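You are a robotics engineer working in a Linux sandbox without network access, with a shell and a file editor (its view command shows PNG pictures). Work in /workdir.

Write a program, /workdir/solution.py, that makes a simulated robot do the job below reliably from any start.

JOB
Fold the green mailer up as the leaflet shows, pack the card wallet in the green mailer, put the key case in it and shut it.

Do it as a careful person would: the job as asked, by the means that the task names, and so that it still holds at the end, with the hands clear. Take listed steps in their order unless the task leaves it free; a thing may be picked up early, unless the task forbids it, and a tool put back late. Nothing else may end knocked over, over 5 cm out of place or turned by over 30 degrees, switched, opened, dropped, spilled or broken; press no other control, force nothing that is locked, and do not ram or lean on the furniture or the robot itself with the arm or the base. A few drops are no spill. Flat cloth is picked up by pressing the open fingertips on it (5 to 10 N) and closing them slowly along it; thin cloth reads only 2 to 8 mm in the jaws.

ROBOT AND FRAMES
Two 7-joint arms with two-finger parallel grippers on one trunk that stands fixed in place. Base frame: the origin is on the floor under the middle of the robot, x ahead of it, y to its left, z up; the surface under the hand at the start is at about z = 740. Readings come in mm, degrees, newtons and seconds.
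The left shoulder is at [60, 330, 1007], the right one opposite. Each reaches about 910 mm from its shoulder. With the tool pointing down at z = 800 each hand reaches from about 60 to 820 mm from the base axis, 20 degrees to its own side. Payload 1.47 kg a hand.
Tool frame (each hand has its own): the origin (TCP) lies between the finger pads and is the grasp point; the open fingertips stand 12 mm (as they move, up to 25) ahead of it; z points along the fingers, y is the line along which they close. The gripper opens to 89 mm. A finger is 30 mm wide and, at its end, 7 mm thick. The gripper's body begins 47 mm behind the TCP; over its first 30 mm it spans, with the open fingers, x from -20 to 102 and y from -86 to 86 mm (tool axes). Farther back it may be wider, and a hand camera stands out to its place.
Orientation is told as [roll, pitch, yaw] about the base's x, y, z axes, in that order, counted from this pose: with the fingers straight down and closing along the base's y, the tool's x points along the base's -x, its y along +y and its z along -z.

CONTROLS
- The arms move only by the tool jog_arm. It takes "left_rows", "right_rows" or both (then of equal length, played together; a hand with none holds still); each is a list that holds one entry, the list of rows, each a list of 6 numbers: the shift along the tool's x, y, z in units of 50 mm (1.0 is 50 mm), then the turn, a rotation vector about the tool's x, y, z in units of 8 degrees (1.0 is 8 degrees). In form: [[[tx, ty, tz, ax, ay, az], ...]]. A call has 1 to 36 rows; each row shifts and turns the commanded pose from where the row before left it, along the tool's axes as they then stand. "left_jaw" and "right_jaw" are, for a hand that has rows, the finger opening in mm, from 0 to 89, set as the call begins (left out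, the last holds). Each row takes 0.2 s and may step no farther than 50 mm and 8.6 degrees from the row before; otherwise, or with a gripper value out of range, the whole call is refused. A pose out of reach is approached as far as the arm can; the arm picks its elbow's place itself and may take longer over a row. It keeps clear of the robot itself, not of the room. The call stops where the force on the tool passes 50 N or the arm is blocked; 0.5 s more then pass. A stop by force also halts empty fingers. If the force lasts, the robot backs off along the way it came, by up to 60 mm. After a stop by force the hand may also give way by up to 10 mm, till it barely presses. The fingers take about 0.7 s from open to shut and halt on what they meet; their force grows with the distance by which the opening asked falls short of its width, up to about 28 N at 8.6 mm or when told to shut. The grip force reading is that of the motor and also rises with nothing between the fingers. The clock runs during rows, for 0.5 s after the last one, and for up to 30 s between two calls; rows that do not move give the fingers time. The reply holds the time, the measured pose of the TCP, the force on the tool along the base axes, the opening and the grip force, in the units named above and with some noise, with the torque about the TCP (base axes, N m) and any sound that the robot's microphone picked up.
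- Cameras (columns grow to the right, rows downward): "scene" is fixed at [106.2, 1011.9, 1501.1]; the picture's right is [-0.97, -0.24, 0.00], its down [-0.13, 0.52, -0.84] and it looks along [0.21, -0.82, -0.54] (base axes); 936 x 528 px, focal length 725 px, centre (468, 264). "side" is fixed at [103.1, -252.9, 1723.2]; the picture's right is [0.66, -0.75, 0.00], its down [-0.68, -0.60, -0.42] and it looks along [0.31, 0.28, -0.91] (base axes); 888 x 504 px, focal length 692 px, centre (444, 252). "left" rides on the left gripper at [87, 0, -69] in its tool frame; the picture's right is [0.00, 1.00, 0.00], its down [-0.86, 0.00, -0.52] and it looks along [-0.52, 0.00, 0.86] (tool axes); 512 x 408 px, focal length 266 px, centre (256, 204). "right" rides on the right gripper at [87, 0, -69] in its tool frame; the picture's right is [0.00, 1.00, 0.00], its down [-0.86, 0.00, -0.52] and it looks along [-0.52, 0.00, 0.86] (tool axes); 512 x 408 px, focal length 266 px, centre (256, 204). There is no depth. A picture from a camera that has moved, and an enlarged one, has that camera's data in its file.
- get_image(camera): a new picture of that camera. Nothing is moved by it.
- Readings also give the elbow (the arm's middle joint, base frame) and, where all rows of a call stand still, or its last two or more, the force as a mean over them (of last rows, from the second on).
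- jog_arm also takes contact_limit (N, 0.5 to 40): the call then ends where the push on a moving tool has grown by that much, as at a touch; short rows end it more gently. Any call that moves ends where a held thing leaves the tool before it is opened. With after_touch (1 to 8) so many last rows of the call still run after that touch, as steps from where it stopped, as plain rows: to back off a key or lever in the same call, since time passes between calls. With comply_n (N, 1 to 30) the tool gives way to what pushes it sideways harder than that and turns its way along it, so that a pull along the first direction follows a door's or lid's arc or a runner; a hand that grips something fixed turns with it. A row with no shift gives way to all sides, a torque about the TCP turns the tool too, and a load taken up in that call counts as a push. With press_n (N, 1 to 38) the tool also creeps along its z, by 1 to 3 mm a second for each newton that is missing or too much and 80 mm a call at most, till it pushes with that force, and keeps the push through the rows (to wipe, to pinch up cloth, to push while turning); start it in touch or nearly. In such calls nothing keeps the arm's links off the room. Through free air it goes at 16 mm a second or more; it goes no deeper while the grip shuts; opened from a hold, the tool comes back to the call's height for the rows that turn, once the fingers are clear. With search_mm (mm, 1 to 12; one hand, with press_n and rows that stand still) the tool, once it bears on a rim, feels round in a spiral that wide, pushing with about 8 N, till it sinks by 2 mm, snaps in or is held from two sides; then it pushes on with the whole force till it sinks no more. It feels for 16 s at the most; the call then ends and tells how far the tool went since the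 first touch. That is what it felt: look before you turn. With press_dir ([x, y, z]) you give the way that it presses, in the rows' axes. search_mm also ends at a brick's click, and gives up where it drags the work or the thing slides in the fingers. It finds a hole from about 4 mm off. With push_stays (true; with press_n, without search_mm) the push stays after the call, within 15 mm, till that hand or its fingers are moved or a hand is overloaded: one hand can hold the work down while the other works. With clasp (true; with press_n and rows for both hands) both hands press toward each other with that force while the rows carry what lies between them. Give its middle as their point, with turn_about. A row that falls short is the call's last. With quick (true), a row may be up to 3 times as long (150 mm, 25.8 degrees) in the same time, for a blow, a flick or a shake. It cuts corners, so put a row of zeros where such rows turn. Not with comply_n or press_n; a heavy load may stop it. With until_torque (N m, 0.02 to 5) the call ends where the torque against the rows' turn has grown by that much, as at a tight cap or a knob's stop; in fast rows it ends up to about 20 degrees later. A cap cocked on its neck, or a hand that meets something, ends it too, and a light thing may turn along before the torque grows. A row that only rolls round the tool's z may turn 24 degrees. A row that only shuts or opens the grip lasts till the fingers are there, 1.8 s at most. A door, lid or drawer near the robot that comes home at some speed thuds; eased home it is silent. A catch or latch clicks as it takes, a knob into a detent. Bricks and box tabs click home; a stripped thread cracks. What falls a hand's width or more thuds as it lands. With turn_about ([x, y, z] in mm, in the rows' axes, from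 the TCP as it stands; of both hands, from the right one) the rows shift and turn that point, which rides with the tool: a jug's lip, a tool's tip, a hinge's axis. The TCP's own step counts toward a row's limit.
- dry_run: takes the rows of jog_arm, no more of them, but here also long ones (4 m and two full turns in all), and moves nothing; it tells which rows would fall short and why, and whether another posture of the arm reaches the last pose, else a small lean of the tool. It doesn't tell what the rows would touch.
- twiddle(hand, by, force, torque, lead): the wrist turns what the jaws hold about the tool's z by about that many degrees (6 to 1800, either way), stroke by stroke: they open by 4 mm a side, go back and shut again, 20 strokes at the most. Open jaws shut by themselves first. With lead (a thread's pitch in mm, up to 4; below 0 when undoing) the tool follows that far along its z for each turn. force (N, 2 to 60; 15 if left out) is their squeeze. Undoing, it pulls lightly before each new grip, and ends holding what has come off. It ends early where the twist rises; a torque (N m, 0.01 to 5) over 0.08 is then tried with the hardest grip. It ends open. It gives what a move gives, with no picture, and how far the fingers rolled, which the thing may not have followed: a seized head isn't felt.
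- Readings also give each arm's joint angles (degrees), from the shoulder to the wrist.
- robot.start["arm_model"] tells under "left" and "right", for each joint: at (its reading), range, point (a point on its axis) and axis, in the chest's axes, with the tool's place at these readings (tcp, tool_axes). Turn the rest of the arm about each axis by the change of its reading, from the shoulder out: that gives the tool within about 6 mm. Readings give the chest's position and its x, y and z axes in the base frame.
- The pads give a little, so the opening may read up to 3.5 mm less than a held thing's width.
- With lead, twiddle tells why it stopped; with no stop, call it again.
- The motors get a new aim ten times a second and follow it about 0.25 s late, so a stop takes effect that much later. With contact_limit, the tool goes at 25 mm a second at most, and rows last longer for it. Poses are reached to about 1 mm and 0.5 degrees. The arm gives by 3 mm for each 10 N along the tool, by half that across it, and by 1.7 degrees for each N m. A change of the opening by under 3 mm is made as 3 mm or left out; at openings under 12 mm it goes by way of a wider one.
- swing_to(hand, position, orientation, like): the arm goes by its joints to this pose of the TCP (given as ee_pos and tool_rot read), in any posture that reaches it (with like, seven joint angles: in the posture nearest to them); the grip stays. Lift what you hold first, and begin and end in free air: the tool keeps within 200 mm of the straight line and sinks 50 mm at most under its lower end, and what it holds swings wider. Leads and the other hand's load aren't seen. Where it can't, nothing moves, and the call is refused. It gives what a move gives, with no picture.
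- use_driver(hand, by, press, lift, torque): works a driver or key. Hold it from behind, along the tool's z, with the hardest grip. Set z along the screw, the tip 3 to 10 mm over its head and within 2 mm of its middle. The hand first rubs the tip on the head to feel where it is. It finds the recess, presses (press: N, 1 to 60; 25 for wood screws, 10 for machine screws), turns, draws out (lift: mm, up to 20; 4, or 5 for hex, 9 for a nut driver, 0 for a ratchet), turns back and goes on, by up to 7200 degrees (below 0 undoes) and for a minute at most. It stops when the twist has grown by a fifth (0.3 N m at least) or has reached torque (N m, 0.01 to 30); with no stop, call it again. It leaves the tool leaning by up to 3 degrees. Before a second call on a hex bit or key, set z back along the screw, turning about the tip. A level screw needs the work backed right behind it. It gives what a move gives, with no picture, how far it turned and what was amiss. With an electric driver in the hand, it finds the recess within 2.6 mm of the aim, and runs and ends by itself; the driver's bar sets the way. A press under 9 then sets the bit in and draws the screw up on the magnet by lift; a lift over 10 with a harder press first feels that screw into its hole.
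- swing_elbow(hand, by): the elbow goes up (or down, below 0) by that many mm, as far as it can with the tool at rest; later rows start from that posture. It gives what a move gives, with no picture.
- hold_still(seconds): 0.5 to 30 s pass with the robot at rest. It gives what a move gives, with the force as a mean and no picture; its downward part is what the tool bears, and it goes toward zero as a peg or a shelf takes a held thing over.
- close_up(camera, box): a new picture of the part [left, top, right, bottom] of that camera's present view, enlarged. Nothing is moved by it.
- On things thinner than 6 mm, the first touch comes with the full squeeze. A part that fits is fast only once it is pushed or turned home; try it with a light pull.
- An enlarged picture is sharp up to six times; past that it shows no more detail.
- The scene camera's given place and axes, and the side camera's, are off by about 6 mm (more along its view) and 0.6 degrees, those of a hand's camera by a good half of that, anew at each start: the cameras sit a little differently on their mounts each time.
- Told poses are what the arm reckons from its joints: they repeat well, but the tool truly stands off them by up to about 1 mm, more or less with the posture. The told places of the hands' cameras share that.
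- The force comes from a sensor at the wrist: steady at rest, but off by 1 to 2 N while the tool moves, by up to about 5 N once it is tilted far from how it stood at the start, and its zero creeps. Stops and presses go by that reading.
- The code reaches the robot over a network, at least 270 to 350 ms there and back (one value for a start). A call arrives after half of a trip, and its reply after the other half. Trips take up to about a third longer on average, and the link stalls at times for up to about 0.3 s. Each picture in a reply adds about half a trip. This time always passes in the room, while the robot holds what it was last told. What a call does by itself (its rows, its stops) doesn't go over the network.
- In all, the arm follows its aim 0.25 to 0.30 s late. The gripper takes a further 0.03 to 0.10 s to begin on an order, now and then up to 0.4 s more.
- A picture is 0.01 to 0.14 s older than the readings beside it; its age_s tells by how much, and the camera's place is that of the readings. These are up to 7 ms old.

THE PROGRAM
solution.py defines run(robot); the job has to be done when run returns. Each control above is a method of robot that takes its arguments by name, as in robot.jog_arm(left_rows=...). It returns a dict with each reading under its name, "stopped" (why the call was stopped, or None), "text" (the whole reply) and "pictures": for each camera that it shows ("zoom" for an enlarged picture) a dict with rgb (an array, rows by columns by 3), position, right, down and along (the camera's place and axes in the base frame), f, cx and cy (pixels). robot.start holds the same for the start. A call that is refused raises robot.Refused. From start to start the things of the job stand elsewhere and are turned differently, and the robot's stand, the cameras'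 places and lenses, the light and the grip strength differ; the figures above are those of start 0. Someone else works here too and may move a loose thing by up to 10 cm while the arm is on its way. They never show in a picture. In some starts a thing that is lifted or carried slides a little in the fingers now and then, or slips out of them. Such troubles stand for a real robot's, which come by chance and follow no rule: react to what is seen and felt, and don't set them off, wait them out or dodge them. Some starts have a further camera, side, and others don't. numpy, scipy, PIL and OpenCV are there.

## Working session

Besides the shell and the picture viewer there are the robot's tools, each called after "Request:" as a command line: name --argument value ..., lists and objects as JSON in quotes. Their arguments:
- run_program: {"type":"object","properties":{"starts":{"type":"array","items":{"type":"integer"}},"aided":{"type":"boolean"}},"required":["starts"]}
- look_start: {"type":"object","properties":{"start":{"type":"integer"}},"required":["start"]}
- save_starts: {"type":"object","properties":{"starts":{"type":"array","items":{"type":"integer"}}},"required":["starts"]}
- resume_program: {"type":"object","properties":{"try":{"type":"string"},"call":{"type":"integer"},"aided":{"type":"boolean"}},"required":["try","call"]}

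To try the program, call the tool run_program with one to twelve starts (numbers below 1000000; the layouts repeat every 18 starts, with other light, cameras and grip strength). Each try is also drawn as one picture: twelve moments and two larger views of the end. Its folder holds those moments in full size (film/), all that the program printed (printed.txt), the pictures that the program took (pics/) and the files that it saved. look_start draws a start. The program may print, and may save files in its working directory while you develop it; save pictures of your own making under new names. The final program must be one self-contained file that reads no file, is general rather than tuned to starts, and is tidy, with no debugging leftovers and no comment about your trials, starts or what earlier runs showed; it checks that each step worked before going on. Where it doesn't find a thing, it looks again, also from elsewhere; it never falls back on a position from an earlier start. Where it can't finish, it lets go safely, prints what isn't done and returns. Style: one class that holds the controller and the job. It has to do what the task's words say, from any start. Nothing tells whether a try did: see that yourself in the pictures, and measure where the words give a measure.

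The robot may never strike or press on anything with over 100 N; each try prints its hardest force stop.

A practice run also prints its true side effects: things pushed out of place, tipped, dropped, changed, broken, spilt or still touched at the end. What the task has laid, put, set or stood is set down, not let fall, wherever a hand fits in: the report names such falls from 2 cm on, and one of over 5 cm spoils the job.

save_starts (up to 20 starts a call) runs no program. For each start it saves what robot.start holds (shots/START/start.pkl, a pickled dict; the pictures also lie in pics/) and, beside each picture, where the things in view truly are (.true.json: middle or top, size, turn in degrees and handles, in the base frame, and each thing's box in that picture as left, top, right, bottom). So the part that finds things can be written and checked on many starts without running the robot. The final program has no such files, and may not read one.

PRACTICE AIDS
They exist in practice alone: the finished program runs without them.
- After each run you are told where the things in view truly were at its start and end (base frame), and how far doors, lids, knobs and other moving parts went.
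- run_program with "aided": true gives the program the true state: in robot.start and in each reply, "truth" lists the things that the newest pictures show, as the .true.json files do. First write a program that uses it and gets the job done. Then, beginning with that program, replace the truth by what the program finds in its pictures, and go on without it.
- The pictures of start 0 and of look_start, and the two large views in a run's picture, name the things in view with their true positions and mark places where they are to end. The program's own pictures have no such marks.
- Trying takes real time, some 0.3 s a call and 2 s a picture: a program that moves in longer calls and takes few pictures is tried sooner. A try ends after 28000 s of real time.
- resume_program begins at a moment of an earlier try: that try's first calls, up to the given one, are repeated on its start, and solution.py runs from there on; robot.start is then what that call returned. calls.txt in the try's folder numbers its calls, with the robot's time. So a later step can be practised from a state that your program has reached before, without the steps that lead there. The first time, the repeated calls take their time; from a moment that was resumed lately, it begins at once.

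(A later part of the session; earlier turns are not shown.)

```bash
cd /workdir && sed -n 420,830p job.py
```

```text
        self.carrying = False
        for hand in HANDS.values():
            self.settle(hand)
            if self.tip(hand)[2] < 220 and 1.5 < self.now[hand + "_width"] < 20:
                self.grip(hand, 26)
        for distance in back, 0, 0:
            paths = {}
            for hand, (point, axes) in self.aim.items():
                if point[2] < TABLE + HIGH - 25:
                    clear = point - distance * axes[:, 2], axes
                    paths[hand] = self.path(hand, [clear, self.lifted(clear), self.hover(hand, clear)], 40)
            try:
                self.play(paths)
            except RuntimeError as trouble:
                print("on the way up:", trouble)
            self.settle()

    # ------------------------------------------------------------------ seeing

    @staticmethod
    def draw_blank():
        """A chart of the flat blank (panel numbers, four cells a mm), and marks along the panels' edges:
        panel, u, v, z, the edge's direction, and on a crease the side to which its round bulges."""
        chart = np.zeros((2400, 2400), np.uint8)
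        for number, (*_, outline) in enumerate(PANELS.values(), 1):
            cv2.fillPoly(chart, [np.int32(np.round(4 * np.fliplr(outline) + 1200))], number)
        marks = []
        for number, (*_, outline) in enumerate(PANELS.values()):
            for a, b in zip(np.array(outline), np.roll(outline, -1, 0)):
                count, way = int(np.linalg.norm(b - a) / 4), unit(b - a)
                for point in np.linspace(a, b, 2 * count + 1)[1::2]:
                    crease = all(chart[tuple(np.int32(4 * point + k * vec(way[1], -way[0]) + 1200))] for k in (-3, 3))
                    marks += [(number, *point, 0 if crease else k * SKIN, *way, 0, k * crease) for k in (-1, 1)]
        return chart, np.array(marks)

    @staticmethod
    def frames(state):
        """For each panel the turn and the shift that take it from the flat blank to the base frame."""
        frames = {"base": (turn("z", state["heading"]), vec(state["x"], state["y"], TABLE + SKIN))}
        for name in CREASES:
            parent, point, way, _ = PANELS[name]
            axes, shift = frames[parent]
            fold, point = spin(np.radians(state[name]) * vec(*way, 0)), vec(*point, 0)
            frames[name] = axes @ fold, shift + axes @ (point - fold @ point)
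        return [np.array(column) for column in zip(*frames.values())]

    def view(self, camera, picture):
        """Adds white-balanced colours, greenness and a mask of the hand's own fingers to a picture."""
        rgb = picture["rgb"].astype(np.float32)
        grey = (np.ptp(rgb, axis=2) < 0.3 * rgb.max(2)) & (rgb.min(2) > 50) & (rgb.max(2) < 250)
        if grey.sum() > 500:
            cast = np.median(rgb[grey] / rgb[grey].mean(1, keepdims=True), 0)
            rgb /= cast.astype(np.float32)
        rgb = cv2.GaussianBlur(rgb, (0, 0), 0.7)
        green = rgb[..., 1] - (rgb[..., 0] + rgb[..., 2]) / 2
        rows = (np.arange(len(rgb))[:, None] - picture["cy"]) / picture["f"]
        fingers = (camera in HANDS.values()) & (rows > 0.12) & (rgb.max(2) < 70) & (green < 8)
        return dict(picture, camera=camera, rgb=rgb, green=green,
                    card=((green / (rgb.sum(2) + 30) - 0.02) / 0.07).clip(0, 1),
                    free=1 - cv2.dilate(np.float32(fingers), np.ones((5, 5))))

    def snap(self, camera, zoom=False):
        """A new picture, if asked enlarged to the mailer."""
        if zoom:
            whole = self.robot.start["pictures"][camera]
            point, axes = self.pose(camera)
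            lens = dict(whole, camera=camera, position=point + axes @ vec(87, 0, -69), right=axes[:, 1],
                        down=axes @ vec(-0.856, 0, -0.516), along=axes @ vec(-0.516, 0, 0.856))
            pixels = self.project(lens, self.state, self.edges(self.state, self.marks))[0]
            size = vec(*whole["rgb"].shape[1::-1])
            half = size / 2 * min(1, ((np.ptp(pixels, axis=0) + 50) / size).max())
            middle = ((pixels.min(0) + pixels.max(0)) / 2).clip(half, size - half)
            reply = self.robot.close_up(camera=camera, box=[*map(int, np.r_[middle - half, middle + half])])
            return self.view(camera, reply["pictures"]["zoom"])
        return self.view(camera, self.robot.get_image(camera=camera)["pictures"][camera])

    @staticmethod
    def lens(view, state):
        """The camera's place and axes, with the errors of its mount taken out."""
        errors = vec(*[state.get((view["camera"], k), 0) for k in range(6)])
        axes = np.array([view["right"], view["down"], view["along"]])
        return view["position"] + errors[:3] @ axes, spin(errors[3:] / 500) @ axes

    def project(self, view, state, points):
        place, axes = self.lens(view, state)
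        local = (points - place) @ axes.T
        depth = local[..., 2].clip(1)
        return view["f"] * local[..., :2] / depth[..., None] + (view["cx"], view["cy"]), depth

    @staticmethod
    def sample(image, pixels):
        return cv2.remap(image, np.float32(pixels - 0.5), None, cv2.INTER_LINEAR)

    def edges(self, state, marks, along=0.0):
        axes, shifts = (column[np.int32(marks[:, 0])] for column in self.frames(state))
        return np.einsum("nij,nj->ni", axes, marks[:, 1:4] + along * marks[:, 4:7]) + shifts

    def cast(self, view, state, pixels):
        """Whether the model shows a green face (not a cut edge) at these pixels, and how far off it is."""
        place, axes = self.lens(view, state)
        rays = np.c_[(pixels - (view["cx"], view["cy"])) / view["f"], np.ones(len(pixels))] @ axes
        green, depth = np.zeros(len(rays), bool), np.full(len(rays), np.inf)
        for number, (panel, shift) in enumerate(zip(*self.frames(state)), 1):
            start, way = (place - shift) @ panel, panel.T @ rays.T + 1e-9
            for face in -1, 1:
                far = (face * np.sign(start[2]) * SKIN - start[2]) / way[2]
                u, v = np.int32((4 * (start[:2, None] + far * way[:2]) + 1200.5).clip(0, 2399))
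                hit = (self.chart[u, v] == number) & (far > 0) & (far < depth)
                green[hit], depth[hit] = face > 0, far[hit]
        return green, depth

    def scan(self, views, names, choices, cell):
        """Gives these creases the choice of angles under which the model covers most green and least else."""
        grids = []
        for view in views:
            gap = max(2, cell * view["f"] / max(400, view["position"][2] - TABLE))
            rows, columns = view["green"].shape
            pixels = np.stack(np.meshgrid(np.arange(1, columns, gap), np.arange(1, rows, gap)), -1)
            worth = (self.sample(view["card"], pixels) - 0.6) * self.sample(view["free"], pixels)
            grids.append((view, pixels.reshape(-1, 2), worth.ravel()))

        def cover(values):
            state = {**self.state, **dict(zip(names, values))}
            return sum(worth[self.cast(view, state, pixels)[0]].sum() for view, pixels, worth in grids)

        self.state.update(zip(names, max(choices, key=cover)))

    def match(self, view, reach):
        """The marks that bound green in this view, their outward normals, and the nearest such edges
        in the picture: their pixels, and how clear they are."""
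        pixels, depth = self.project(view, self.state, self.edges(self.state, self.marks))
        way = self.project(view, self.state, self.edges(self.state, self.marks, 1.0))[0] - pixels
        normals = way[:, ::-1] * (1, -1) / np.linalg.norm(way, axis=1, keepdims=True).clip(1e-6)
        bulge = normals * (self.marks[:, 7] * SKIN * view["f"] / depth)[:, None]
        (green_a, depth_a), (green_b, depth_b) = (
            self.cast(view, self.state, pixels + bulge + k * normals) for k in (1, -1))
        outward = np.where(self.marks[:, 7] != 0, self.marks[:, 7], green_b * 1.0 - green_a)
        seen = np.where(self.marks[:, 7] != 0, np.isinf(np.where(outward > 0, depth_a, depth_b)), outward != 0)
        seen &= np.minimum(depth_a, depth_b) > depth - 6
        seen &= self.sample(view["free"], pixels[None])[0] > 0.99
        if not seen.any():
            return None
        normals, pixels, bulge = (normals * outward[:, None])[seen], pixels[seen], bulge[seen]
        span = int(reach * view["f"] / np.median(depth)) + 1
        steps = np.arange(-span - 2, span + 3)
        line = (pixels + bulge)[:, None] + steps[:, None] * normals[:, None]
        green, card = self.sample(view["green"], line), self.sample(view["card"], line)
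        drop = (green[:, 1:-3] - green[:, 3:-1]).clip(0)
        gate = card[:, :-4] * (1 - card[:, 4:].clip(0, 0.8)) * (self.sample(view["free"], line).min(1) > 0.99)[:, None]
        clear = gate * drop / (green[:, :-4].clip(0) + 10)
        best = (clear * np.exp(-(steps[2:-2] / span) ** 2)).argmax(1)
        weights = drop * (np.abs(np.arange(drop.shape[1]) - best[:, None]) <= 2) + 1e-6
        offsets = weights @ steps[2:-2] / weights.sum(1)
        return self.marks[seen], normals, pixels + offsets[:, None] * normals, clear[np.arange(len(best)), best]

    def misses(self, view, state, marks, normals, found):
        pixels, depth = self.project(view, state, self.edges(state, marks))
        return ((pixels - found) * normals).sum(1) * depth / view["f"]

    def fit(self, views, names, reaches):
        """Draws the model's edges onto the pictures'.  Returns the share of them that agree."""
        start, share = vec(*[self.state[name] for name in names]), 0
        firmness = vec(*[0.15 if name in MOUNTS else 0.05 if name in CREASES else 0.001 for name in names])
        for reach in reaches:
            matches = [(view, found) for view in views for found in [self.match(view, reach)] if found]
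            if not matches:
                return 0

            def misses():
                return np.concatenate([self.misses(view, self.state, *found[:3]) for view, found in matches])

            miss, slopes = misses(), []
            for name in names:
                self.state[name] += 0.1
                slopes.append((misses() - miss) / 0.1)
                self.state[name] -= 0.1
            slopes, now = np.array(slopes), vec(*[self.state[name] for name in names])
            clear = np.concatenate([found[3] for _, found in matches]) > 0.1
            step = np.zeros(len(names))
            for scale in reach / 2, reach / 3, reach / 4:
                weights = clear / (1 + ((miss + step @ slopes) / scale) ** 2)
                step = -np.linalg.solve(slopes * weights @ slopes.T + np.diag(firmness),
                                        slopes @ (weights * miss) + firmness * (now - start))
            self.state.update(zip(names, now + step))
            share = np.mean(clear & (np.abs(miss + step @ slopes) < 1.5))
        return share

    def ground(self, view, steps, height=0):
        """The pixels of a level square grid round the mailer."""
        points = self.origin + np.stack(np.meshgrid(steps, steps, [height], indexing="ij"), -1)[:, :, 0]
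        return self.project(view, self.state, points)[0]

    def search(self, views, twist):
        """Slides the model's silhouette over the pictures, laid flat on the table, at many headings."""
        wide, near = np.arange(-600, 601, 6), np.arange(-288, 289, 6)
        maps = [self.sample((view["card"] - 0.6) * view["free"], self.ground(view, wide)) for view in views]
        rays = [self.ground(view, near).reshape(-1, 2) for view in views]
        headings = self.state["heading"] + np.arange(-twist, twist + 1, 5)
        scores = np.array([sum(
            cv2.matchTemplate(worth, np.float32(self.cast(view, {**self.state, "heading": heading}, pixels)[0])
                              .reshape(len(near), -1), cv2.TM_CCORR)
            for view, worth, pixels in zip(views, maps, rays)) for heading in headings])
        best, *cells = np.unravel_index(scores.argmax(), scores.shape)
        self.state.update(zip(PLACE, [*(self.origin[:2] + wide[cells] - near[0]), headings[best]]))

    def watch(self, hand, place, target, heading=180):
        """Swings a hand's camera to a place from which it sees a target clear of the fingers."""
        axes = tool(0, 0, heading)
        axes = spin(arc(axes @ vec(-sin(22), 0, cos(22)), target - place)) @ axes
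        self.swing(hand, (place - axes @ vec(87, 0, -69), axes))

    def take_posts(self, forward=-70, heading=180):
        for side, hand in HANDS.items():
            self.watch(hand, self.origin + vec(forward, 195 * side, 400),
                       self.origin + 50 * self.axes[:, 0] + 30 * UP, heading)
        self.wait(0.5)
        self.looking = True

    def survey(self):
        """Finds the flat blank, and from views of it from both ends the errors of the hand cameras."""
        views = [self.view(*entry) for entry in self.robot.start["pictures"].items()]
        self.state["x"], self.state["y"] = (self.aim["left"][0] + self.aim["right"][0])[:2] / 2
        for _ in range(3):
            self.search(views, 180)
            views = []
            for post in (230, 0), (-70, 180):
                self.take_posts(*post)
                views += [self.snap(hand) for hand in HANDS.values()]
            self.fit(views, PLACE, (25, 15, 10))
            if self.fit(views, PLACE + MOUNTS, (10, 6, 4, 3, 2.5, 2.5)) > 0.6:
                return
            self.state.update(dict.fromkeys(MOUNTS, 0.0))
            views.append(self.snap("scene"))
        raise RuntimeError("the flat mailer was not found")

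    def look(self, expected):
        """Measures the mailer anew after a stroke that should have set these creases to these angles."""
        if not self.looking:
            self.take_posts()
        before, angles = (vec(*[state[name] for name in expected]) for state in (self.state, expected))
        self.state.update(expected)
        rigid = ["front", "back"] if max(self.state["outer", side] for side in HANDS) > 45 else []
        plain = [name for name in expected if name[0] not in ("top", "inner") and name not in rigid]
        loose = [name for name in {*plain, "front", "back", "lid"} if name not in rigid]
        for zoom in True, False, False:
            views = [self.snap(hand, zoom) for hand in HANDS.values()]
            if not zoom:
                self.search(views, 45)
                self.search(views, 15)
            self.scan(views, list(expected), np.linspace(angles, before, 5), 6)
            self.fit(views, PLACE, (16, 10, 6, 4))
            for name in plain:
                self.scan(views, [name], np.minimum(self.state[name] + np.arange(-21, 22, 3)[:, None], 91), 3)
            if self.fit(views, PLACE + loose, (6, 4, 3, 2.5)) > 0.5:
                return
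        raise RuntimeError("the mailer was not recognised")

    def glance(self, hand):
        """Takes up a small shift of the mailer with one camera."""
        if self.script is None and self.fit([self.snap(hand, True)], PLACE, (10, 6, 3, 2.5)) < 0.35:
            raise RuntimeError("the mailer is not where it was")

    def spot(self, name, view, floor=0):
        """The middle of an item and the direction across it, if this view shows all of it."""
        (width, length, thick), (hue, spread) = ITEMS[name]
        pixels = self.ground(view, np.arange(-500, 500, 1.5), floor + thick / 2)
        flat = cv2.cvtColor(self.sample(view["rgb"], pixels), cv2.COLOR_RGB2HSV)
        tinted = (np.abs((flat[..., 0] - hue + 180) % 360 - 180) < spread) & (flat[..., 2] > 25)
        for saturation in 0.33, 0.5, 0.6, 0.68:         # the higher ones tell leather from wood beside it
            mask = np.uint8(tinted & (flat[..., 1] > saturation))
            for step, size in (cv2.MORPH_OPEN, 3), (cv2.MORPH_CLOSE, 9), (cv2.MORPH_OPEN, 9):
                mask = cv2.morphologyEx(mask, step, cv2.getStructuringElement(cv2.MORPH_ELLIPSE, (size, size)))
            for outline in cv2.findContours(mask, cv2.RETR_EXTERNAL, cv2.CHAIN_APPROX_NONE)[0]:
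                corners = 1.5 * cv2.boxPoints(cv2.minAreaRect(outline))[:, ::-1] - 500
                across, along = sorted(np.diff(corners[:3], axis=0), key=np.linalg.norm)
                size = np.linalg.norm([across, along], axis=1)
                if np.abs(size - (width + 5, length + 5)).max() < 13 and 3 * cv2.contourArea(outline) > size.prod():
                    middle = self.origin + vec(*corners.mean(0), floor + thick / 2)
                    return middle, np.degrees(np.arctan2(across[1], across[0]))
        return None

    def find(self, name):
        """Looks for an item from where the cameras are, and then over other parts of the table."""
        for camera in *HANDS.values(), "scene":
            found = self.spot(name, self.snap(camera))
            if found:
                return found
        for forward, (side, hand) in itertools.product((130, -40), HANDS.items()):
            target = self.origin + vec(forward, 260 * side, 0)
            self.watch(hand, target + vec(-100, 0, 440), target)
            self.looking = False
            found = self.spot(name, self.snap(hand))
            if found:
                return found
        raise RuntimeError(f"the {name} was not found")

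    # ------------------------------------------------------------------ front and back wall

    def start_front(self, v):
        def pusher(u, z):
            return self.at((u, v, z), tool())

        self.over(self.other, pusher(-133, 0), 80)
        self.hold(self.own, self.on_card(28, v, tool(28, 15, 0)), 33, (-2.4, 0))
        return self.other, pusher

    def lift_front(self, v):
        """Nothing gets under flat card, so a finger presses on its edge and lifts it by friction."""
        (hand, pusher), force = self.start_front(v), 14 + 2 * self.tries
        self.move(hand, *[pusher(u, z) for u, z in (
            (-133, 14), (-133, 8), (-133, 5), (-133, 3), (-132, 1), (-132, 0), (-130, -1), (-128, -1))], step=25)
        self.press(hand, [self.aim[hand]] * 10, force, self.axes[:, 0])
        point, axes = self.aim[hand]
        angles = np.r_[np.zeros(5), np.linspace(1, 16, 14), np.linspace(19, 46, 12)]
        self.press(hand, [(point + self.axes @ vec(57 - 57 * cos(a), 0, 57 * sin(a)), axes) for a in angles],
                   force, self.axes[:, 0], 5)
        self.move(hand, pusher(-125, 62), pusher(-140, 60))
        return {"front": 20}

    def crease_front(self, v):
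        hand, pusher = self.start_front(v)

        def behind(a):
            lag = np.interp(a, [15, 60, 100], [10, 12, 14])
            if a <= 90:
                return pusher(-54 - 57 * cos(a) - SKIN * sin(a) - lag, max(2, 57 * sin(a) - 14))
            return pusher(-54 - 45 * cos(a) - SKIN * sin(a) - lag, SKIN + 45 * sin(a) - SKIN * cos(a))

        def upon(a):
            return pusher(-59 - 57 * cos(a), SKIN + 57 * sin(a) - SKIN * cos(a))

        self.move(hand, pusher(-132, 14), step=20)
        self.move(hand, pusher(-131, 2), behind(15), step=6)
        self.move(hand, *map(behind, np.linspace(18, 130, 30)), still=2)
        self.move(hand, upon(132), upon(140), upon(150), step=3, still=2)
        self.wait(12)
        self.move(hand, upon(140), upon(125), pusher(-45, 70), pusher(-75, 90), step=8)
        return {"front": 87, ("front ear", 1): -12, ("front ear", -1): -12}

    def start_back(self, pose, brace):
        self.over(self.own, pose, 80)
        self.hold(self.other, self.on_card(10, 40, tool(-20, -25)), 27, brace)

    def lift_lid(self):
        """Lifts the lid by friction, at the slanting front edge of a wing."""
        normal = vec(0.945, 0.327, 0)

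        def beside(gap, z):
            return self.at(vec(202, 106, z) + gap * normal, tool(0, 0, 199))

        self.start_back(beside(25, 0), normal[:2])
        self.move(self.own, beside(22, 10), step=20)
        self.move(self.own, beside(20, -1.5), beside(12, -2), step=5, still=3)
        self.load(self.own, -(10 + 1.5 * self.tries) * normal - 2 * UP, 2)
        point, axes = self.aim[self.own]
        self.move(self.own, *[(point + self.axes @ vec(90 * cos(a) - 90, 0, 97 * sin(a)), axes)
                              for a in np.linspace(2, 44, 20)], still=2)
        self.move(self.own, beside(25, 70))
        return {"back": 1, "lid": 14}

    def raise_back(self):
        """Pushes the lid up in the notch between wing and tuck flap; the back wall follows."""
        axes = tool(0, 40)

        def notch(back):
            lid = back + np.interp(back, [0, 10, 25, 45, 85], [15, 27, 33, 35, 31])
            return self.at((69 + 58 * cos(back) + 96 * cos(lid), 83, 58 * sin(back) + 96 * sin(lid) - 20), axes)

        self.start_back(self.at((236, 100, 5), axes), (0.945, 0.327))
        self.move(self.own, self.at((236, 100, 16), axes), step=20)
        self.move(self.own, self.at((236, 100, 5), axes), self.at((232, 83, 5), axes), notch(0), step=8, still=2)
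        self.move(self.own, *map(notch, np.r_[np.linspace(1.5, 15, 10), np.linspace(18.5, 76, 20)]), still=2)
        self.move(self.own, notch(65), notch(55), self.at((190, 130, 130), axes), step=20)
        return {"back": 30, "lid": 21}

    def sweep_back(self):
        """Sweeps lid and back wall forward over the base by the tuck flap's edge."""
        def edge(a):
            radius, drop = (214, 20) if a <= 90 else (194, 0)
            return self.at((70.5 + radius * cos(a), -20, SKIN + radius * sin(a) - drop), tool(0, 15, 0))

        self.hold(self.other, self.on_card(0, -165, tool(0, -20, -90), 70), jaw=70)
        self.over(self.own, edge(40), 230)
        self.move(self.own, *map(edge, range(40, 151, 5)), step=20, still=2)
        self.wait(5)
        self.move(self.own, *map(edge, range(150, 69, -10)), step=35)
        return {"back": 67, "lid": 24}

    def crease_back(self):
        """Bends the back wall far over.  The holding hand stops the lid, which so comes to lean back."""
        def wall(a):
            point = (54 + 48 * cos(a) + SKIN * sin(a), 10, SKIN + 48 * sin(a) - SKIN * cos(a))
            return self.at(point, tool(np.interp(a, [80, 130], [18, 25]), 15, 0), part=(-15, 0))

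        self.hold(self.other, self.on_card(-20, 10, tool(-14, -10)))
        behind = self.at((147, 10, 42), tool(12, 15, 0))
        self.over(self.own, behind, 250)
        self.move(self.own, behind, step=25)
        self.move(self.own, *map(wall, range(65, 141, 5)), step=8, still=2)
        self.move(self.own, wall(150), wall(160), step=4, still=2)
        self.load(self.own, vec(-7, 0, -17), 1.2)
        self.wait(12)
        self.move(self.own, *map(wall, range(150, 69, -10)), step=12)
        self.move(self.own, self.at((170, 10, 50), tool(15, 15, 0)), self.at((175, 10, 240), tool(0, 0, 0)))
        return {"back": 85, "lid": -28, ("back ear", 1): -13, ("back ear", -1): -13}

    # ------------------------------------------------------------------ ears and side walls

    def slide(self, place, heading):
        """Takes the mailer by its front wall and slides it to another place."""
        def wall():
```

```bash
cd /workdir && sed -n 830,1240p job.py
```

```text
        def wall():
            return self.at((-54, 35, 35), tool(0, 0, heading))

        self.over(self.own, wall(), jaw=40)
        self.move(self.own, wall())
        self.pinch(self.own, "the front wall", 1.5, 7)
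        poses = []
        for step in np.linspace([self.state[name] for name in PLACE], place, 15):
            self.state.update(zip(PLACE, step))
            poses.append(wall())
        self.move(self.own, *poses, still=2)
        self.grip(self.own, 30)
        return {"lid": self.state["lid"]}

    def fold_ear(self, end):
        """Sweeps the front (-1) or back (1) ear far inward, low down so that its wall is not pulled over."""
        back = end > 0
        name = "back ear" if back else "front ear", self.side

        def ear(a):
            axes = tool(end * np.interp(a, [0, 40, 120], (6, -3, -7) if back else (10, 0, -6)),
                        np.interp(a, [-25, 40, 140], (38, 42, 40) if back else (20, 36, 30)), 182)
            radius = np.interp(a, [80, 100, 125, 150], (44, 22, 25, 38) if back else (44, 42, 42, 42))
            normal = vec(end * cos(a), sin(a), 0)
            point = vec(end * (54 - radius * sin(a)), 87.2 + radius * cos(a), 0) + SKIN * normal - corner(axes, normal)
            return self.at((*point[:2], 8 + droop(axes)), axes)

        self.hold(self.other, self.on_card(-8, -35, tool(-4, -10, 248)))
        start = min(self.state[name], 40) - 17
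        point, axes = ear(start)
        out = self.axes @ vec(end / 2, 1, 0)
        self.over(self.own, (point + 12 * out, axes), 130)
        self.move(self.own, (point + 8 * out + 25 * UP, axes), (point, axes))
        self.move(self.own, *map(ear, np.linspace(start, 155, 35)[1:]), still=2)
        self.wait(10)
        point, axes = self.aim[self.own]
        self.move(self.own, (point - 45 * axes[:, 2], axes), (point - 60 * axes[:, 2] + 60 * out, axes))
        return {name: 90}

    def roll_side(self):
        """Raises the outer wall and rolls the inner one over the ears.  The other hand grips the
        opposite side and tips the mailer up, so that a finger gets under the flat flap."""
        own, other = self.own, self.other

        def flap(outer, inner, radius, lean, jaw=0):
            top = np.interp(inner, [0, 25, 105, 180], [0, 13, 92, 90])
            point = vec(-8, 90.7, SKIN)
            for length, a in (58.1, 0), (6.7, top), (radius, inner), (SKIN, inner - 90):
                point += length * vec(0, cos(outer + a), sin(outer + a))
            return self.at(point, tool(-8, lean), jaw, (0, -jaw / 2 - (5.3 if inner < 80 else 0)))

        def holder(z, tilt=0):
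            return self.at((1, -87.2, z), tool(0, -tilt))

        def astride(jaw):
            return self.at((-8, 93.5 - jaw / 2, 14), tool(-8, 0), jaw)

        self.over(other, holder(20), jaw=44)
        self.move(other, holder(20))
        if self.state["outer", -self.side] < 45:        # dragging the ears down squares their walls
            self.grip(other, 0, 5)
            self.move(other, holder(2), step=3, still=2)
            self.move(other, holder(7), step=3)
            self.grip(other, 14)
        else:
            self.move(other, holder(7))
        self.pinch(other, "the opposite side", 1.5, 13)
        self.move(other, holder(22, 1), holder(30, 4), holder(36, 7.5), step=4)
        outside = self.at((-8, 238, 26), tool(-4, 35))
        self.over(own, outside, 130)
        self.move(own, outside, self.at((-8, 199, 25), tool(-4, 45)), step=15, still=2)
        self.play({other: self.path(other, [holder(6)], 3), own: self.path(own, [flap(16, 10, 38, 45)], 1.5)}, still=2)
        self.move(own, *[flap(a, 10, r, 45) for a, r in ((20, 36), (30, 36), (40, 36), (50, 36), (60, 32), (70, 27), (80, 22))],
                  step=10, still=2)
        self.move(own, flap(80, 10, 22, 45, 48), step=15, jaw=48, still=3)
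        self.move(own, *[flap(90, *keys, 48) for keys in (
            (15, 22, 45), (35, 22, 45), (55, 23, 42), (75, 25, 36), (90, 27, 28), (105, 31, 18), (120, 38, 8), (130, 46, 2))],
            step=4, still=2)
        self.move(own, astride(48), step=6, still=2)
        for jaw in 38, 28, 19, 10, 0:
            self.move(own, astride(max(jaw, 12)), jaw=jaw, still=3)
        self.grip(own, 24)
        point, axes = self.aim[own]
        self.move(own, (point - 70 * axes[:, 2], axes))
        self.grip(other, 24)
        return {"front": 89.5, "back": 89.5, **{(name, self.side): 90 for name in ("outer", "top", "inner")}}

    def click_side(self):
        """Presses on the rolled wall, which drives its tabs into the slots."""
        def rim(z):
            return self.at(((-8, -24, 16, -8)[self.tries], 86.5, z), tool(-5, 0))

        self.over(self.own, rim(70))
        self.move(self.own, rim(70))
        self.move(self.own, rim(63), rim(51 - 1.5 * self.tries), step=2, still=3)
        self.presses += self.script is None
        self.move(self.own, rim(70))

    # ------------------------------------------------------------------ packing

    def carry(self, name, spot, heading):
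        """Takes an item by its long sides and sets it down on a spot (mailer axes), jaws toward heading."""
        width, _, thick = ITEMS[name][0]
        middle, yaw = self.find(name)
        side = 1 if (middle - self.origin) @ turn("z", self.state["heading"])[:, 1] > 0 else -1
        spot = vec(*spot) * (1, side, 1)

        def stroke(flip, swap):
            hand, axes = self.own, tool(0, 0, side * heading + swap)
            grasp = middle + (ahead(width) - 1) * UP, tool(0, 0, yaw + flip)
            self.move(hand, above(grasp, 190), above(grasp, 70), step=40, jaw=width + 20, still=2)
            if self.script is None:
                seen = self.spot(name, self.snap(hand))
                if not seen or np.linalg.norm(seen[0] - middle) > 45:
                    raise RuntimeError(f"the {name} has moved")
                grasp = grasp[0] + seen[0] - middle, turn("z", (seen[1] - yaw + 90) % 180 - 90) @ grasp[1]
            self.move(hand, above(grasp, 40))
            self.move(hand, above(grasp, 10), grasp, step=12, still=1)
            self.pinch(hand, f"the {name}", width - 9, width + 3, width - 14)
            self.carrying = True
            u, v, _ = (middle - self.origin) @ self.axes
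            aside = self.origin + self.axes @ vec(u, max(v, 215), 90 + ahead(width)), grasp[1]
            self.move(hand, above(grasp, 83), aside, self.at((spot[0], 215, 90), axes, width), step=22)
            self.glance(self.other)
            top, bottom = (self.at((*spot[:2], z), axes, width) for z in (90, spot[2] + thick / 2 - 1))
            self.move(hand, top, above(bottom, 22), step=15, still=2)
            self.move(hand, above(bottom, -3), step=2, contact_limit=3)
            self.carrying = False
            self.move(hand, above(self.aim[hand], 1), jaw=width + 6, still=3)
            self.move(hand, top, step=15)
            return {"lid": self.state["lid"]}

        if not self.looking:
            self.take_posts()
        self.perform(stroke, [side], sorted((90, -90), key=lambda flip: cos(yaw + flip)), (90, -90))

    # ------------------------------------------------------------------ wings, tuck flap and lid

    def on_lid(self, lid, along, inward=0.0, v=0.0):
        """A point along the lid from its hinge and inward of it, when the lid stands at this angle."""
        return vec(56 + along * cos(lid) - inward * sin(lid), v, 59.6 + along * sin(lid) + inward * cos(lid))

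    def steady(self):
        """Presses on the outer corner of the side wall, clear of lid and wing."""
        axes = tool(0, 15, 90)
        pose = self.at(vec(-20, 91.5, 61) + 10 * axes[:, 0], axes, 22)
        self.move(self.own, above(pose, 150), jaw=22)
        self.pin(self.own, pose, 18)

    def stand_lid(self):
        """Pushes the lid forward past the upright, where it then stays."""
        def behind(lid):
            return self.at(self.on_lid(lid, 158) + vec(-32, -5, -24), tool(0, -8, -90), 70)

        self.steady()
        self.move(self.other, above(behind(self.lid - 8), 70), behind(self.lid - 8), jaw=70)
        self.move(self.other, *map(behind, np.linspace(self.lid, 112 + 8 * self.tries, 12)), step=15, still=2)
        self.wait(5)
        self.move(self.other, behind(100), behind(85), above(behind(85), 60), step=15)
        return {"lid": 0}

    def fold_wing(self):
        """The other hand grips the lid upright, and a finger sweeps the wing round."""
        own, other = self.own, self.other

        def edge(lid, along):
            return self.at(self.on_lid(lid, along, 0, 14 - 0.14 * along), tool(0, -8, -90))

        def wing(a):
            axes, normal = tool(-4, 40), vec(cos(a), sin(a), 0)
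            point = self.on_lid(90, 64, 40 * sin(a), 79.2 + 40 * cos(a))
            return self.at(point + SKIN * normal - corner(axes, normal), axes)

        self.move(other, edge(self.lid, 190), jaw=70)
        self.move(other, edge(self.lid, 135), edge(90, 120), edge(90, 100), step=20, still=1)
        self.pinch(other, "the lid", 1.5, 7)
        (point, axes), out = wing(-40), self.axes[:, 1]
        self.move(own, (point + 50 * out + 100 * UP, axes), (point + 45 * out, axes), (point, axes), jaw=0)
        self.move(own, *map(wing, [*range(-35, 101, 5), *range(105, 154, 4)]), still=2)
        self.wait(8)
        self.move(own, *map(wing, range(142, 49, -10)), step=20)
        point, axes = self.aim[own]
        self.move(own, (point + 40 * out, axes), (point + 60 * out + 100 * UP, axes))
        self.grip(other, 40, 3)
        self.move(other, edge(90, 190))
        return {("wing", self.side): 88, "lid": 0}

    def fold_tuck(self):
        """Rolls the tuck flap forward in the jaws.  It keeps enough spring to hold the lid shut."""
        lid, tuck = self.lid, self.state["tuck"]

        def flap(lid, tuck, radius=19):
            point = self.on_lid(lid, 104.7 + radius * cos(tuck), radius * sin(tuck), -15)
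            return self.at(point, turn("y", 90 - lid - tuck) @ tool(0, -18, 90))

        hand = self.other
        self.steady()
        self.move(hand, flap(lid, tuck, 90), jaw=60)
        self.move(hand, flap(lid, tuck), step=20, still=1)
        self.pinch(hand, "the tuck flap", 1.5, 7)
        self.move(hand, *[flap(*keys) for keys in np.linspace((lid, tuck), (45, max(tuck, 45)), 10)], step=12)
        self.move(hand, *[flap(45, a) for a in np.linspace(max(tuck, 45), 108, 10)], still=2)
        self.wait(6)
        self.move(hand, *[flap(*keys) for keys in np.linspace((45, 108), (85, 64), 9)], step=12, still=2)
        self.grip(hand, 50)
        self.move(hand, flap(85, 64, 80))
        return {"tuck": 62, "lid": -6}

    def shut_lid(self):
        """The open jaws take the corner of lid and tuck flap between them, fold it tight, lead the
        flap in behind the front wall and press the lid home."""
        def rear(lid, radius, pitch, jaw):
            point = self.on_lid(lid, 104.7 - radius, -SKIN, -15)
            return self.at(point, turn("y", -pitch) @ tool(0, 0, -90), jaw, (0, -jaw / 2))

        def vee(lid, tuck, radius):
            jaw = 2 * radius * cos(tuck / 2) + 2 * SKIN * sin(tuck / 2)
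            return rear(lid, radius, lid + tuck / 2 - 180, jaw), jaw

        start = min(self.lid, 135) - 12
        keys = [(a, *(np.interp(a, [66, 90, 110, 125, 135], k) for k in ([6, 15, 18, 20, 20], [0, 0, -5, -18, -25])), 85)
                for a in np.linspace(start, 135, 8)]
        hand = self.other
        self.steady()
        self.move(hand, above(rear(*keys[0]), 90), jaw=85)
        self.move(hand, rear(*keys[0]), step=20)
        self.move(hand, *[rear(*key) for key in keys[1:]], step=10, still=2)
        self.move(hand, rear(135, 20, -25, 74), jaw=74, still=2)
        for tuck, radius in (58, 41), (72, 41), (86, 40), (100, 39), (114, 37):
            pose, jaw = vee(135, tuck, radius)
            self.move(hand, pose, step=5, jaw=jaw, still=2)
        self.move(hand, *[vee(a, 114, 37)[0] for a in (140, 145, 150, 154)], step=5, still=2)
        self.move(hand, *[rear(*key, jaw) for key in (
            (157, 34, 20), (160, 32, 5), (165, 30, -5), (172, 28, -8), (180, 26, -8))], step=4, still=2)
        home = self.aim[hand]
        self.move(hand, above(home, -4), step=2, still=3)
        self.wait(5)
        self.move(hand, above(home, 60), step=10)
        return {"lid": 91, "tuck": 89}

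    # ------------------------------------------------------------------ the job

    def pursue(self, what, choose):
        """Does the action that choose() names and looks at what came of it, till none is needed."""
        done = []
        while action := choose():
            self.tries, self.expected = done.count(action), {}
            if self.tries > 3:
                raise RuntimeError(f"could not {what}")
            done.append(action)
            try:
                action[0](*action[1:])
                self.withdraw()
            except (RuntimeError, self.robot.Refused) as trouble:
                print(f"while trying to {what}: {trouble}")
                self.withdraw(70)
            self.look(self.expected)

    def outline(self, name, found):
        """An item's corners in mailer axes."""
        corners = np.array([(1, 1, 0), (1, -1, 0), (-1, -1, 0), (-1, 1, 0)]) * ITEMS[name][0] / 2
        return (found[0] + corners @ turn("z", found[1]).T - self.origin) @ self.axes

    def lies_within(self, name, middle, half, floor):
        for hand in HANDS.values():
            found = self.spot(name, self.snap(hand), floor)
            if found:
                return (np.abs(self.outline(name, found)[:, :2] - middle) < half).all()
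        return False

    def shift(self, name, spot, heading):
        """Carries an item till it is seen to lie at a spot."""
        target = self.origin + turn("z", self.state["heading"]) @ spot

        def choose():
            seen = filter(None, (self.spot(name, self.snap(hand), spot[2]) for hand in HANDS.values()))
            if not any(np.linalg.norm((middle - target)[:2]) < 25 for middle, _ in seen):
                return self.carry, name, tuple(spot), heading

        self.pursue(f"move the {name}", choose)

    def fold_front(self):
        def choose():
            if self.state["front"] < 80:
                return self.perform, self.lift_front if self.state["front"] < 10 else self.crease_front, HANDS, (-30, 25)

        self.pursue("fold the front wall", choose)

    def fold_back(self):
        """An item that lies where the finger has to go waits on the flat side flap meanwhile."""
        zone = np.float32([(200, 76), (256, 76), (256, 132), (200, 132)])
        near = 1 if self.state["heading"] > 0 else -1       # the side to which the lid points
        waiting = {}

        def in_the_way(side):
            self.side = side
            return [name for name, found in items.items()
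                    if cv2.intersectConvexConvex(zone, np.float32(self.outline(name, found)[:, :2]))[0] > 0]

        def choose():
            if self.state["back"] < 20:
                items.update({name: self.find(name) for name in ITEMS})
                for name in in_the_way(near):
                    waiting[name] = items[name]
                    self.shift(name, vec(0, 175 * near, 2 * SKIN), 90)
                sides = [near] if in_the_way(-near) else [near, -near]
                return self.perform, self.lift_lid if self.lid < 8 else self.raise_back, sides
            if self.state["back"] < 78:
                swept = self.state["back"] > 55 and self.state["lid"] > 5
                return self.perform, self.crease_back if swept else self.sweep_back, [near, -near]

        items = {}
        self.pursue("fold the back wall", choose)
        for name, (middle, yaw) in waiting.items():
            spot = (middle - self.origin) @ turn("z", self.state["heading"])
            self.shift(name, spot * (1, 1, 0), yaw - self.state["heading"])

    def line_up(self):
        """Slides the mailer toward where both arms reach round it best, as far as the items leave room."""
        def overlap(seen, depth, left, right):
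            return np.minimum(depth - np.abs(seen.real), np.minimum(left - seen.imag, right + seen.imag)).clip(0)

        def choose():
            if (np.abs(vec(*[self.state[name] for name in PLACE]) - best) > (15, 15, 6)).any():
                return self.perform, self.slide, HANDS, [tuple(best)], (90, -90)

        self.side, here = 1, vec(*[self.state[name] for name in PLACE])
        corners = [self.outline(name, self.find(name)) @ self.axes.T + self.origin for name in ITEMS]
        rims = np.linspace(corners, np.roll(corners, 1, 1), 8).reshape(-1, 3) @ (1, 1j, 0)
        shifts = vec((0, 0, 0), *itertools.product(range(-20, 141, 10), range(-60, 31, 10), range(-40, 41, 4)))
        x, y, heading = (here + np.linspace(0, shifts, 9)).T[..., None]
        seen = (rims - x - 1j * y) * np.exp(-1j * np.radians(heading))      # the items, all along each way
        swept = overlap(seen, 56, *[218 if self.state["outer", side] < 45 else 110 for side in HANDS]).max((1, 2))
        crowded = overlap(seen[:, -1], 115, 180, 180).max(1)
        x, y, heading = (here + shifts).T
        cramped = (435 + 290 * np.abs(sin(heading)) - x).clip(0)
        cost = np.square([swept / 4, crowded / 5, cramped / 20, (x - 450) / 60, y / 60, heading / 15]).sum(0)
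        best = here + shifts[cost.argmin()]
        if cost[0] > cost.min() + 1.5:
            self.pursue("line the mailer up", choose)

    def fold_ears(self):
        def choose():
            for side, (end, name) in itertools.product(HANDS, ((-1, "front ear"), (1, "back ear"))):
                if self.state[name, side] < 78:
                    return self.perform, self.fold_ear, [side], [end]

        self.line_up()
        self.pursue("fold the ears in", choose)

    def fold_sides(self):
        """Begins with the side that is turned away from the robot."""
        def choose():
            if self.state["outer", side] < 82:
                return self.perform, self.roll_side, [side]
            self.state.update({("top", side): 90, ("inner", side): 90})
            if not self.presses or self.clicks < 2 and self.presses < 4:
                return self.perform, self.click_side, [side]

        for side in (-1, 1) if self.state["heading"] > 0 else (1, -1):
            self.clicks = self.presses = 0
            self.pursue("roll a side wall over and click it home", choose)
            if self.clicks < 2:
                print(f"the {HANDS[side]} wall stands, but not both of its tabs were heard to click")
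            self.line_up()

    def pack(self):
        def choose():
            if not self.lies_within(name, (0, 0), (57, 87), floor):
                return self.carry, name, (0, 0, floor), 0

        floor = 2 * SKIN
        for name, ((*_, thick), _) in ITEMS.items():
            self.pursue(f"pack the {name}", choose)
            floor += thick

    def shut(self):
        def choose():
            wings = [side for side in (-1, 1) if self.state["wing", side] < 80]
            if self.lid > 176 and self.state["tuck"] > 78:
                return None
            if self.lid < 72:
                return self.perform, self.stand_lid, HANDS
            if wings:
                return self.perform, self.fold_wing, wings[:1]
            return self.perform, self.fold_tuck if self.state["tuck"] < 48 else self.shut_lid, HANDS

        self.pursue("shut the lid", choose)

    def work(self):
        steps = [("finding the mailer", self.survey), ("the front wall", self.fold_front),
                 ("the back wall", self.fold_back), ("the ears", self.fold_ears), ("the side walls", self.fold_sides),
                 ("packing the card wallet and the key case", self.pack), ("shutting the mailer", self.shut)]
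        try:
            while steps:
                steps[0][1]()
                steps.pop(0)
            print("done: the mailer is folded, packed and shut")
        except (RuntimeError, self.robot.Refused) as trouble:
            self.withdraw(70)
            print(f"{trouble}; not done:", ", ".join(what for what, _ in steps))


def run(robot):
    MailerJob(robot).work()
```

```bash
cd /workdir && cat dev.py && cat mk.py && cat off.py && cat ed.py && cat lg.sh sq.sh
```

```text
# ---------------------------------------------------------------- development wrapper (not part of the final program)
import json, time, traceback
np.set_printoptions(precision=1, suppress=True, linewidth=250)
SHORT = {'front wall': 'front', 'back wall': 'back', 'lid': 'lid', 'tuck flap': 'tuck'}
for _n, _s in (('left', 1), ('right', -1)):
    SHORT.update({f'{_n} front ear': ('front ear', _s), f'{_n} back ear': ('back ear', _s), f'{_n} lid wing': ('wing', _s),
                  f'{_n} outer wall': ('outer', _s), f'{_n} wall top': ('top', _s), f'{_n} inner wall': ('inner', _s)})
def nm(k): return {'front': 'F', 'back': 'B', 'lid': 'L', 'tuck': 'T'}[k] if isinstance(k, str) else 'lr'[k[1] < 0] + ''.join(w[0] for w in k[0].split())
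LOG = open('log.txt', 'w'); STATES = open('states.txt', 'w'); JOINTS = open('joints.txt', 'w')
def log(*a): LOG.write(' '.join(map(str, a)) + '\n'); LOG.flush()
_print = print
def print(*a): _print(*a); log('PRINT', *a)

class Proxy:
    def __init__(s, r):
        s.r, s.start, s.Refused, s.n, s.tr, s.ang, s.job = r, dict(r.start), r.Refused, RESUME.get('call', 0), {}, {}, None
        s.truth(r.start)
    def truth(s, r):
        for t in r.get('truth') or []:
            o = s.tr.get(t['name'])
            if o and not t['name'].startswith('green mailer ') and np.linalg.norm(vec(*o['centre']) - t['centre']) > 4 and t['name'] != 'green mailer': log('   MOVED', t['name'], vec(*t['centre']) - o['centre'], 'to', vec(*t['centre']), t.get('yaw'))
            if o and t['name'] == 'green mailer' and np.linalg.norm(vec(*o['centre']) - t['centre']) > 15: log('   MOVED mailer', vec(*t['centre']) - o['centre'])
            s.tr[t['name']] = t
            if t['name'][13:] in SHORT: s.ang[SHORT[t['name'][13:]]] = t['now']
    def place(s):
        m = s.tr.get('green mailer'); return None if not m else vec(*m['centre'][:2], (m['yaw'] + 270) % 360 - 180)
    def __getattr__(s, name):
        def call(**k):
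            s.n += 1; pred = {}
            if name == 'jog_arm':
                for h in HANDS.values():
                    if h + '_rows' in k:
                        q = np.array([s.job.now[h + '_joint angles']]); P, A = s.job.aim[h]; Q = [q[0]]
                        for row in np.array(k[h + '_rows'][0]):
                            if np.abs(row).max() < 1e-9: continue
                            P, A = P + A @ row[:3] * 50, A @ spin(np.radians(row[3:] * 8)); q = s.job.follow(h, q, (P, A), 2)[0]; Q.append(q[0])
                        pred[h] = np.array(Q)
            if name == 'swing_to': pred[k['hand']] = np.array([k['like']])
            try: r = getattr(s.r, name)(**k)
            except s.Refused as e:
                log(s.n, name, 'REFUSED', e, {a: b for a, b in k.items() if 'rows' not in a}); raise
            old = dict(s.ang); s.truth(r); j = s.job
            if 't' in r: j.now = r
            t = f"{s.n} {name[:5]} t{r.get('t', 0):.0f}"
            for h, Q in pred.items():
                q = vec(*r[h + '_joint angles']); JOINTS.write(repr((s.n, h, [*map(float, q)], [*map(float, Q[-1].round(1))])) + '\n'); JOINTS.flush()
                if np.abs(Q - q).max(1).min() > 14 and (not r.get('stopped') or True): log('   SWIVEL', s.n, h, Q[0].round(), '->', q.round(), 'pred', Q[-1].round())
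            for h in HANDS.values():
                if h + '_rows' in k or k.get('hand') == h:
                    t += f" {h[0]}{j.tip(h)}F{np.round(vec(*r.get(h + '_mean force', r[h + '_wrist_force'])) @ j.axes)}w{r[h + '_width']:.0f}"
            if r.get('stopped'): t += ' STOP ' + r['stopped'][:90]
            extra = [l for l in r['text'].split('\n') if not l.startswith(('t:', 'left_', 'right_', 'chest', 'left joints', 'right joints', 'stopped in', 'stops so far'))]
            if extra and name not in ('get_image', 'close_up'): t += ' TXT ' + ' '.join(extra)[:220]
            t += ' |' + ''.join(f' {nm(a)}{v:.0f}' for a, v in s.ang.items() if abs(v - old.get(a, 0)) > 1.5)
            if s.place() is not None:
                d = s.place() - vec(*[j.state[n] for n in PLACE])
                if np.abs(d).max() > 2.5: t += f' box{np.round(vec(*d[:2], 0) @ j.axes)[:2]}{d[2]:.0f}'
            log(t); return r
        return call

class Dev(MailerJob):
    def report(s, what):
        p = s.robot; t = f"== {what} @{p.n}: {vec(*[s.state[n] for n in PLACE])}"
        if p.place() is not None: t += f" err{vec(*[s.state[n] for n in PLACE]) - p.place()}"
        for k in CREASES:
            if abs(s.state[k]) > 2 or abs(p.ang.get(k, 0)) > 2:
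                t += f" {nm(k)}{s.state[k]:.0f}" + (f"/{p.ang[k]:.0f}" if k in p.ang and abs(p.ang[k] - s.state[k]) > 1.5 else '')
        log(t, f'share{s.share:.2f}')
        STATES.write(repr(dict(call=p.n, what=what, state={k: round(float(v), 2) for k, v in s.state.items()}, truth=p.ang,
                               place=None if p.place() is None else [*map(float, p.place())])) + '\n'); STATES.flush()
    share = 0
    def fit(s, *a): s.share = super().fit(*a); return s.share
    def survey(s):
        if RESUME:
            s.state.update(RESUME['state']); s.looking = RESUME.get('looking', True)
            s.robot.start['pictures'] = {h: s.robot.r.get_image(camera=h)['pictures'][h] for h in HANDS.values()}; s.robot.n += 2
            return
        super().survey(); s.report('survey'); log('   mounts', vec(*[s.state[k] for k in MOUNTS]))
    def look(s, e):
        try: super().look(e)
        finally: s.report('look')
    def glance(s, *a):
        try: super().glance(*a)
        finally:
            if s.script is None: s.report('glance')
    def spot(s, name, view, floor=0):
        f = super().spot(name, view, floor); T = s.robot.tr.get(name)
        log('   spot', name, view['camera'], f and f[0], f and T and (f[0] - T['centre'], round((f[1] - T['yaw'] + 90) % 180 - 90, 1))); return f
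    def posture(s, h, p):
        c = super().posture(h, p)
        if c[0] > 5: log('   posture', h, round(c[0]), c[1])
        return c
    def perform(s, stroke, *a):
        log('## ', stroke.__name__, a)
        if stroke.__name__ in STOP_AT: raise SystemExit
        super().perform(stroke, *a)

def run(robot):
    p = Proxy(robot); j = p.job = Dev(p); t = time.time()
    try: MAIN(j)
    except SystemExit: pass
    except Exception: log(traceback.format_exc())
    log('real', round(time.time() - t), 'from', time.strftime('%H:%M:%S', time.gmtime(t)))
"""mk.py [--resume RUN CALL] [--stop a,b] [--main code] [--add file] | --final"""
import sys,glob
a=sys.argv[1:]; src=open('job.py').read()
if '--final' not in a:
    opt=lambda k,d=None,n=1:(a[a.index(k)+n] if k in a else d)
    res={}
    if '--resume' in a:
        call=int(opt('--resume',n=2)); st=[eval(l) for l in open(glob.glob(f"runs/{opt('--resume')}*")[0]+'/states.txt')]
        res=dict([x for x in st if x['call']<=call][-1]); res['looking']=res['call']==call; res['call']=call
    src+=f"\nRESUME = {res!r}\nSTOP_AT = {opt('--stop','').split(',')!r}\ndef MAIN(j):\n    {opt('--main','j.work()')}\n"+open('dev.py').read()
    if '--add' in a: src+='\n'+open(opt('--add')).read()
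compile(src,'s','exec'); open('solution.py','w').write(src)
"""offline helpers: looks(run) -> list of (entry, before, views)"""
import json,glob,pickle,sys,os
from PIL import Image
exec(open('/workdir/job.py').read())
np.set_printoptions(precision=1,suppress=True,linewidth=200)
class Rb: pass
def nm(k): return {'front': 'F', 'back': 'B', 'lid': 'L', 'tuck': 'T'}[k] if isinstance(k, str) else 'lr'[k[1] < 0] + ''.join(w[0] for w in k[0].split())
def pic(f):
    d={k:(np.array(v) if isinstance(v,list) else v) for k,v in json.load(open(f[:-4]+'.json')).items()}; d['rgb']=np.array(Image.open(f).convert('RGB')); return d
def job():
    r=Rb(); r.start=pickle.load(open('/workdir/shots/0/start.pkl','rb')); return MailerJob(r)
def looks(run):
    d=glob.glob(f'/workdir/runs/{run}*')[0]; st=[eval(l) for l in open(d+'/states.txt')]
    z=sorted(glob.glob(d+'/pics/*_zoom.png')); n=lambda f:int(os.path.basename(f).split('_')[0])
    pairs=[(a,b) for a,b in zip(z,z[1:]) if n(b)==n(a)+1]
    L=[(e,p) for p,e in zip(st,st[1:]) if e['what']=='look']
    return [(e,p,pr) for (e,p),pr in zip(L,pairs)]
def views(j,pr): return [j.view(h,pic(f)) for h,f in zip(HANDS.values(),pr)]
def truth(e): return {**e['state'],**e['truth'],**dict(zip(PLACE,e['place']))}
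def draw(j,v,state,scale=2):
    old=j.state; j.state=dict(state); im=cv2.resize(np.uint8(v['rgb'].clip(0,255))[...,::-1],None,fx=scale,fy=scale,interpolation=cv2.INTER_CUBIC); im=np.uint8((im*1.3).clip(0,255))
    m=j.match(v,4); px=j.project(v,j.state,j.edges(j.state,m[0]))[0]
    for p,f,c in zip(px,m[2],m[3]):
        cv2.circle(im,tuple(np.int32(p*scale)),1,(0,0,255),-1)
        if c>0.1: cv2.circle(im,tuple(np.int32(f*scale)),1,(0,255,255),-1)
    j.state=old; return im
s=open('job.py').read()
def rep(a,b,n=1):
    global s
    assert s.count(a)>=1,a
    if n: assert s.count(a)==n,(s.count(a),a)
    s=s.replace(a,b)
def between(a,b,new):
    global s
    i=s.index(a); j=s.index(b,i); s=s[:i]+new+s[j:]
def save(): open('job.py','w').write(s)
#!/bin/bash
# lg.sh [run prefix] [grep pattern]
d=$(ls -d /workdir/runs/${1}* | tail -1)
grep -E "${2:-^==|^##|STOP|TXT|REFUSED|PRINT|Error|File|real|spot|posture|mounts|SWIVEL}" $d/log.txt | sed -E 's/ +/ /g; s/\[ /[/g; s/\. / /g; s/\.\]/]/g' | cut -c1-${W:-210}
#!/bin/bash
sed -E 's/ +/ /g; s/\[ /[/g; s/\. / /g; s/\.\]/]/g; s/jog_a //; s/-0([] ])/0\1/g; s/; the commanded pose.*\|/|/; s/the force on the tool passed its limit at/F/; s/ \(the reading[^|]*//' | cut -c1-${W:-170}
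```

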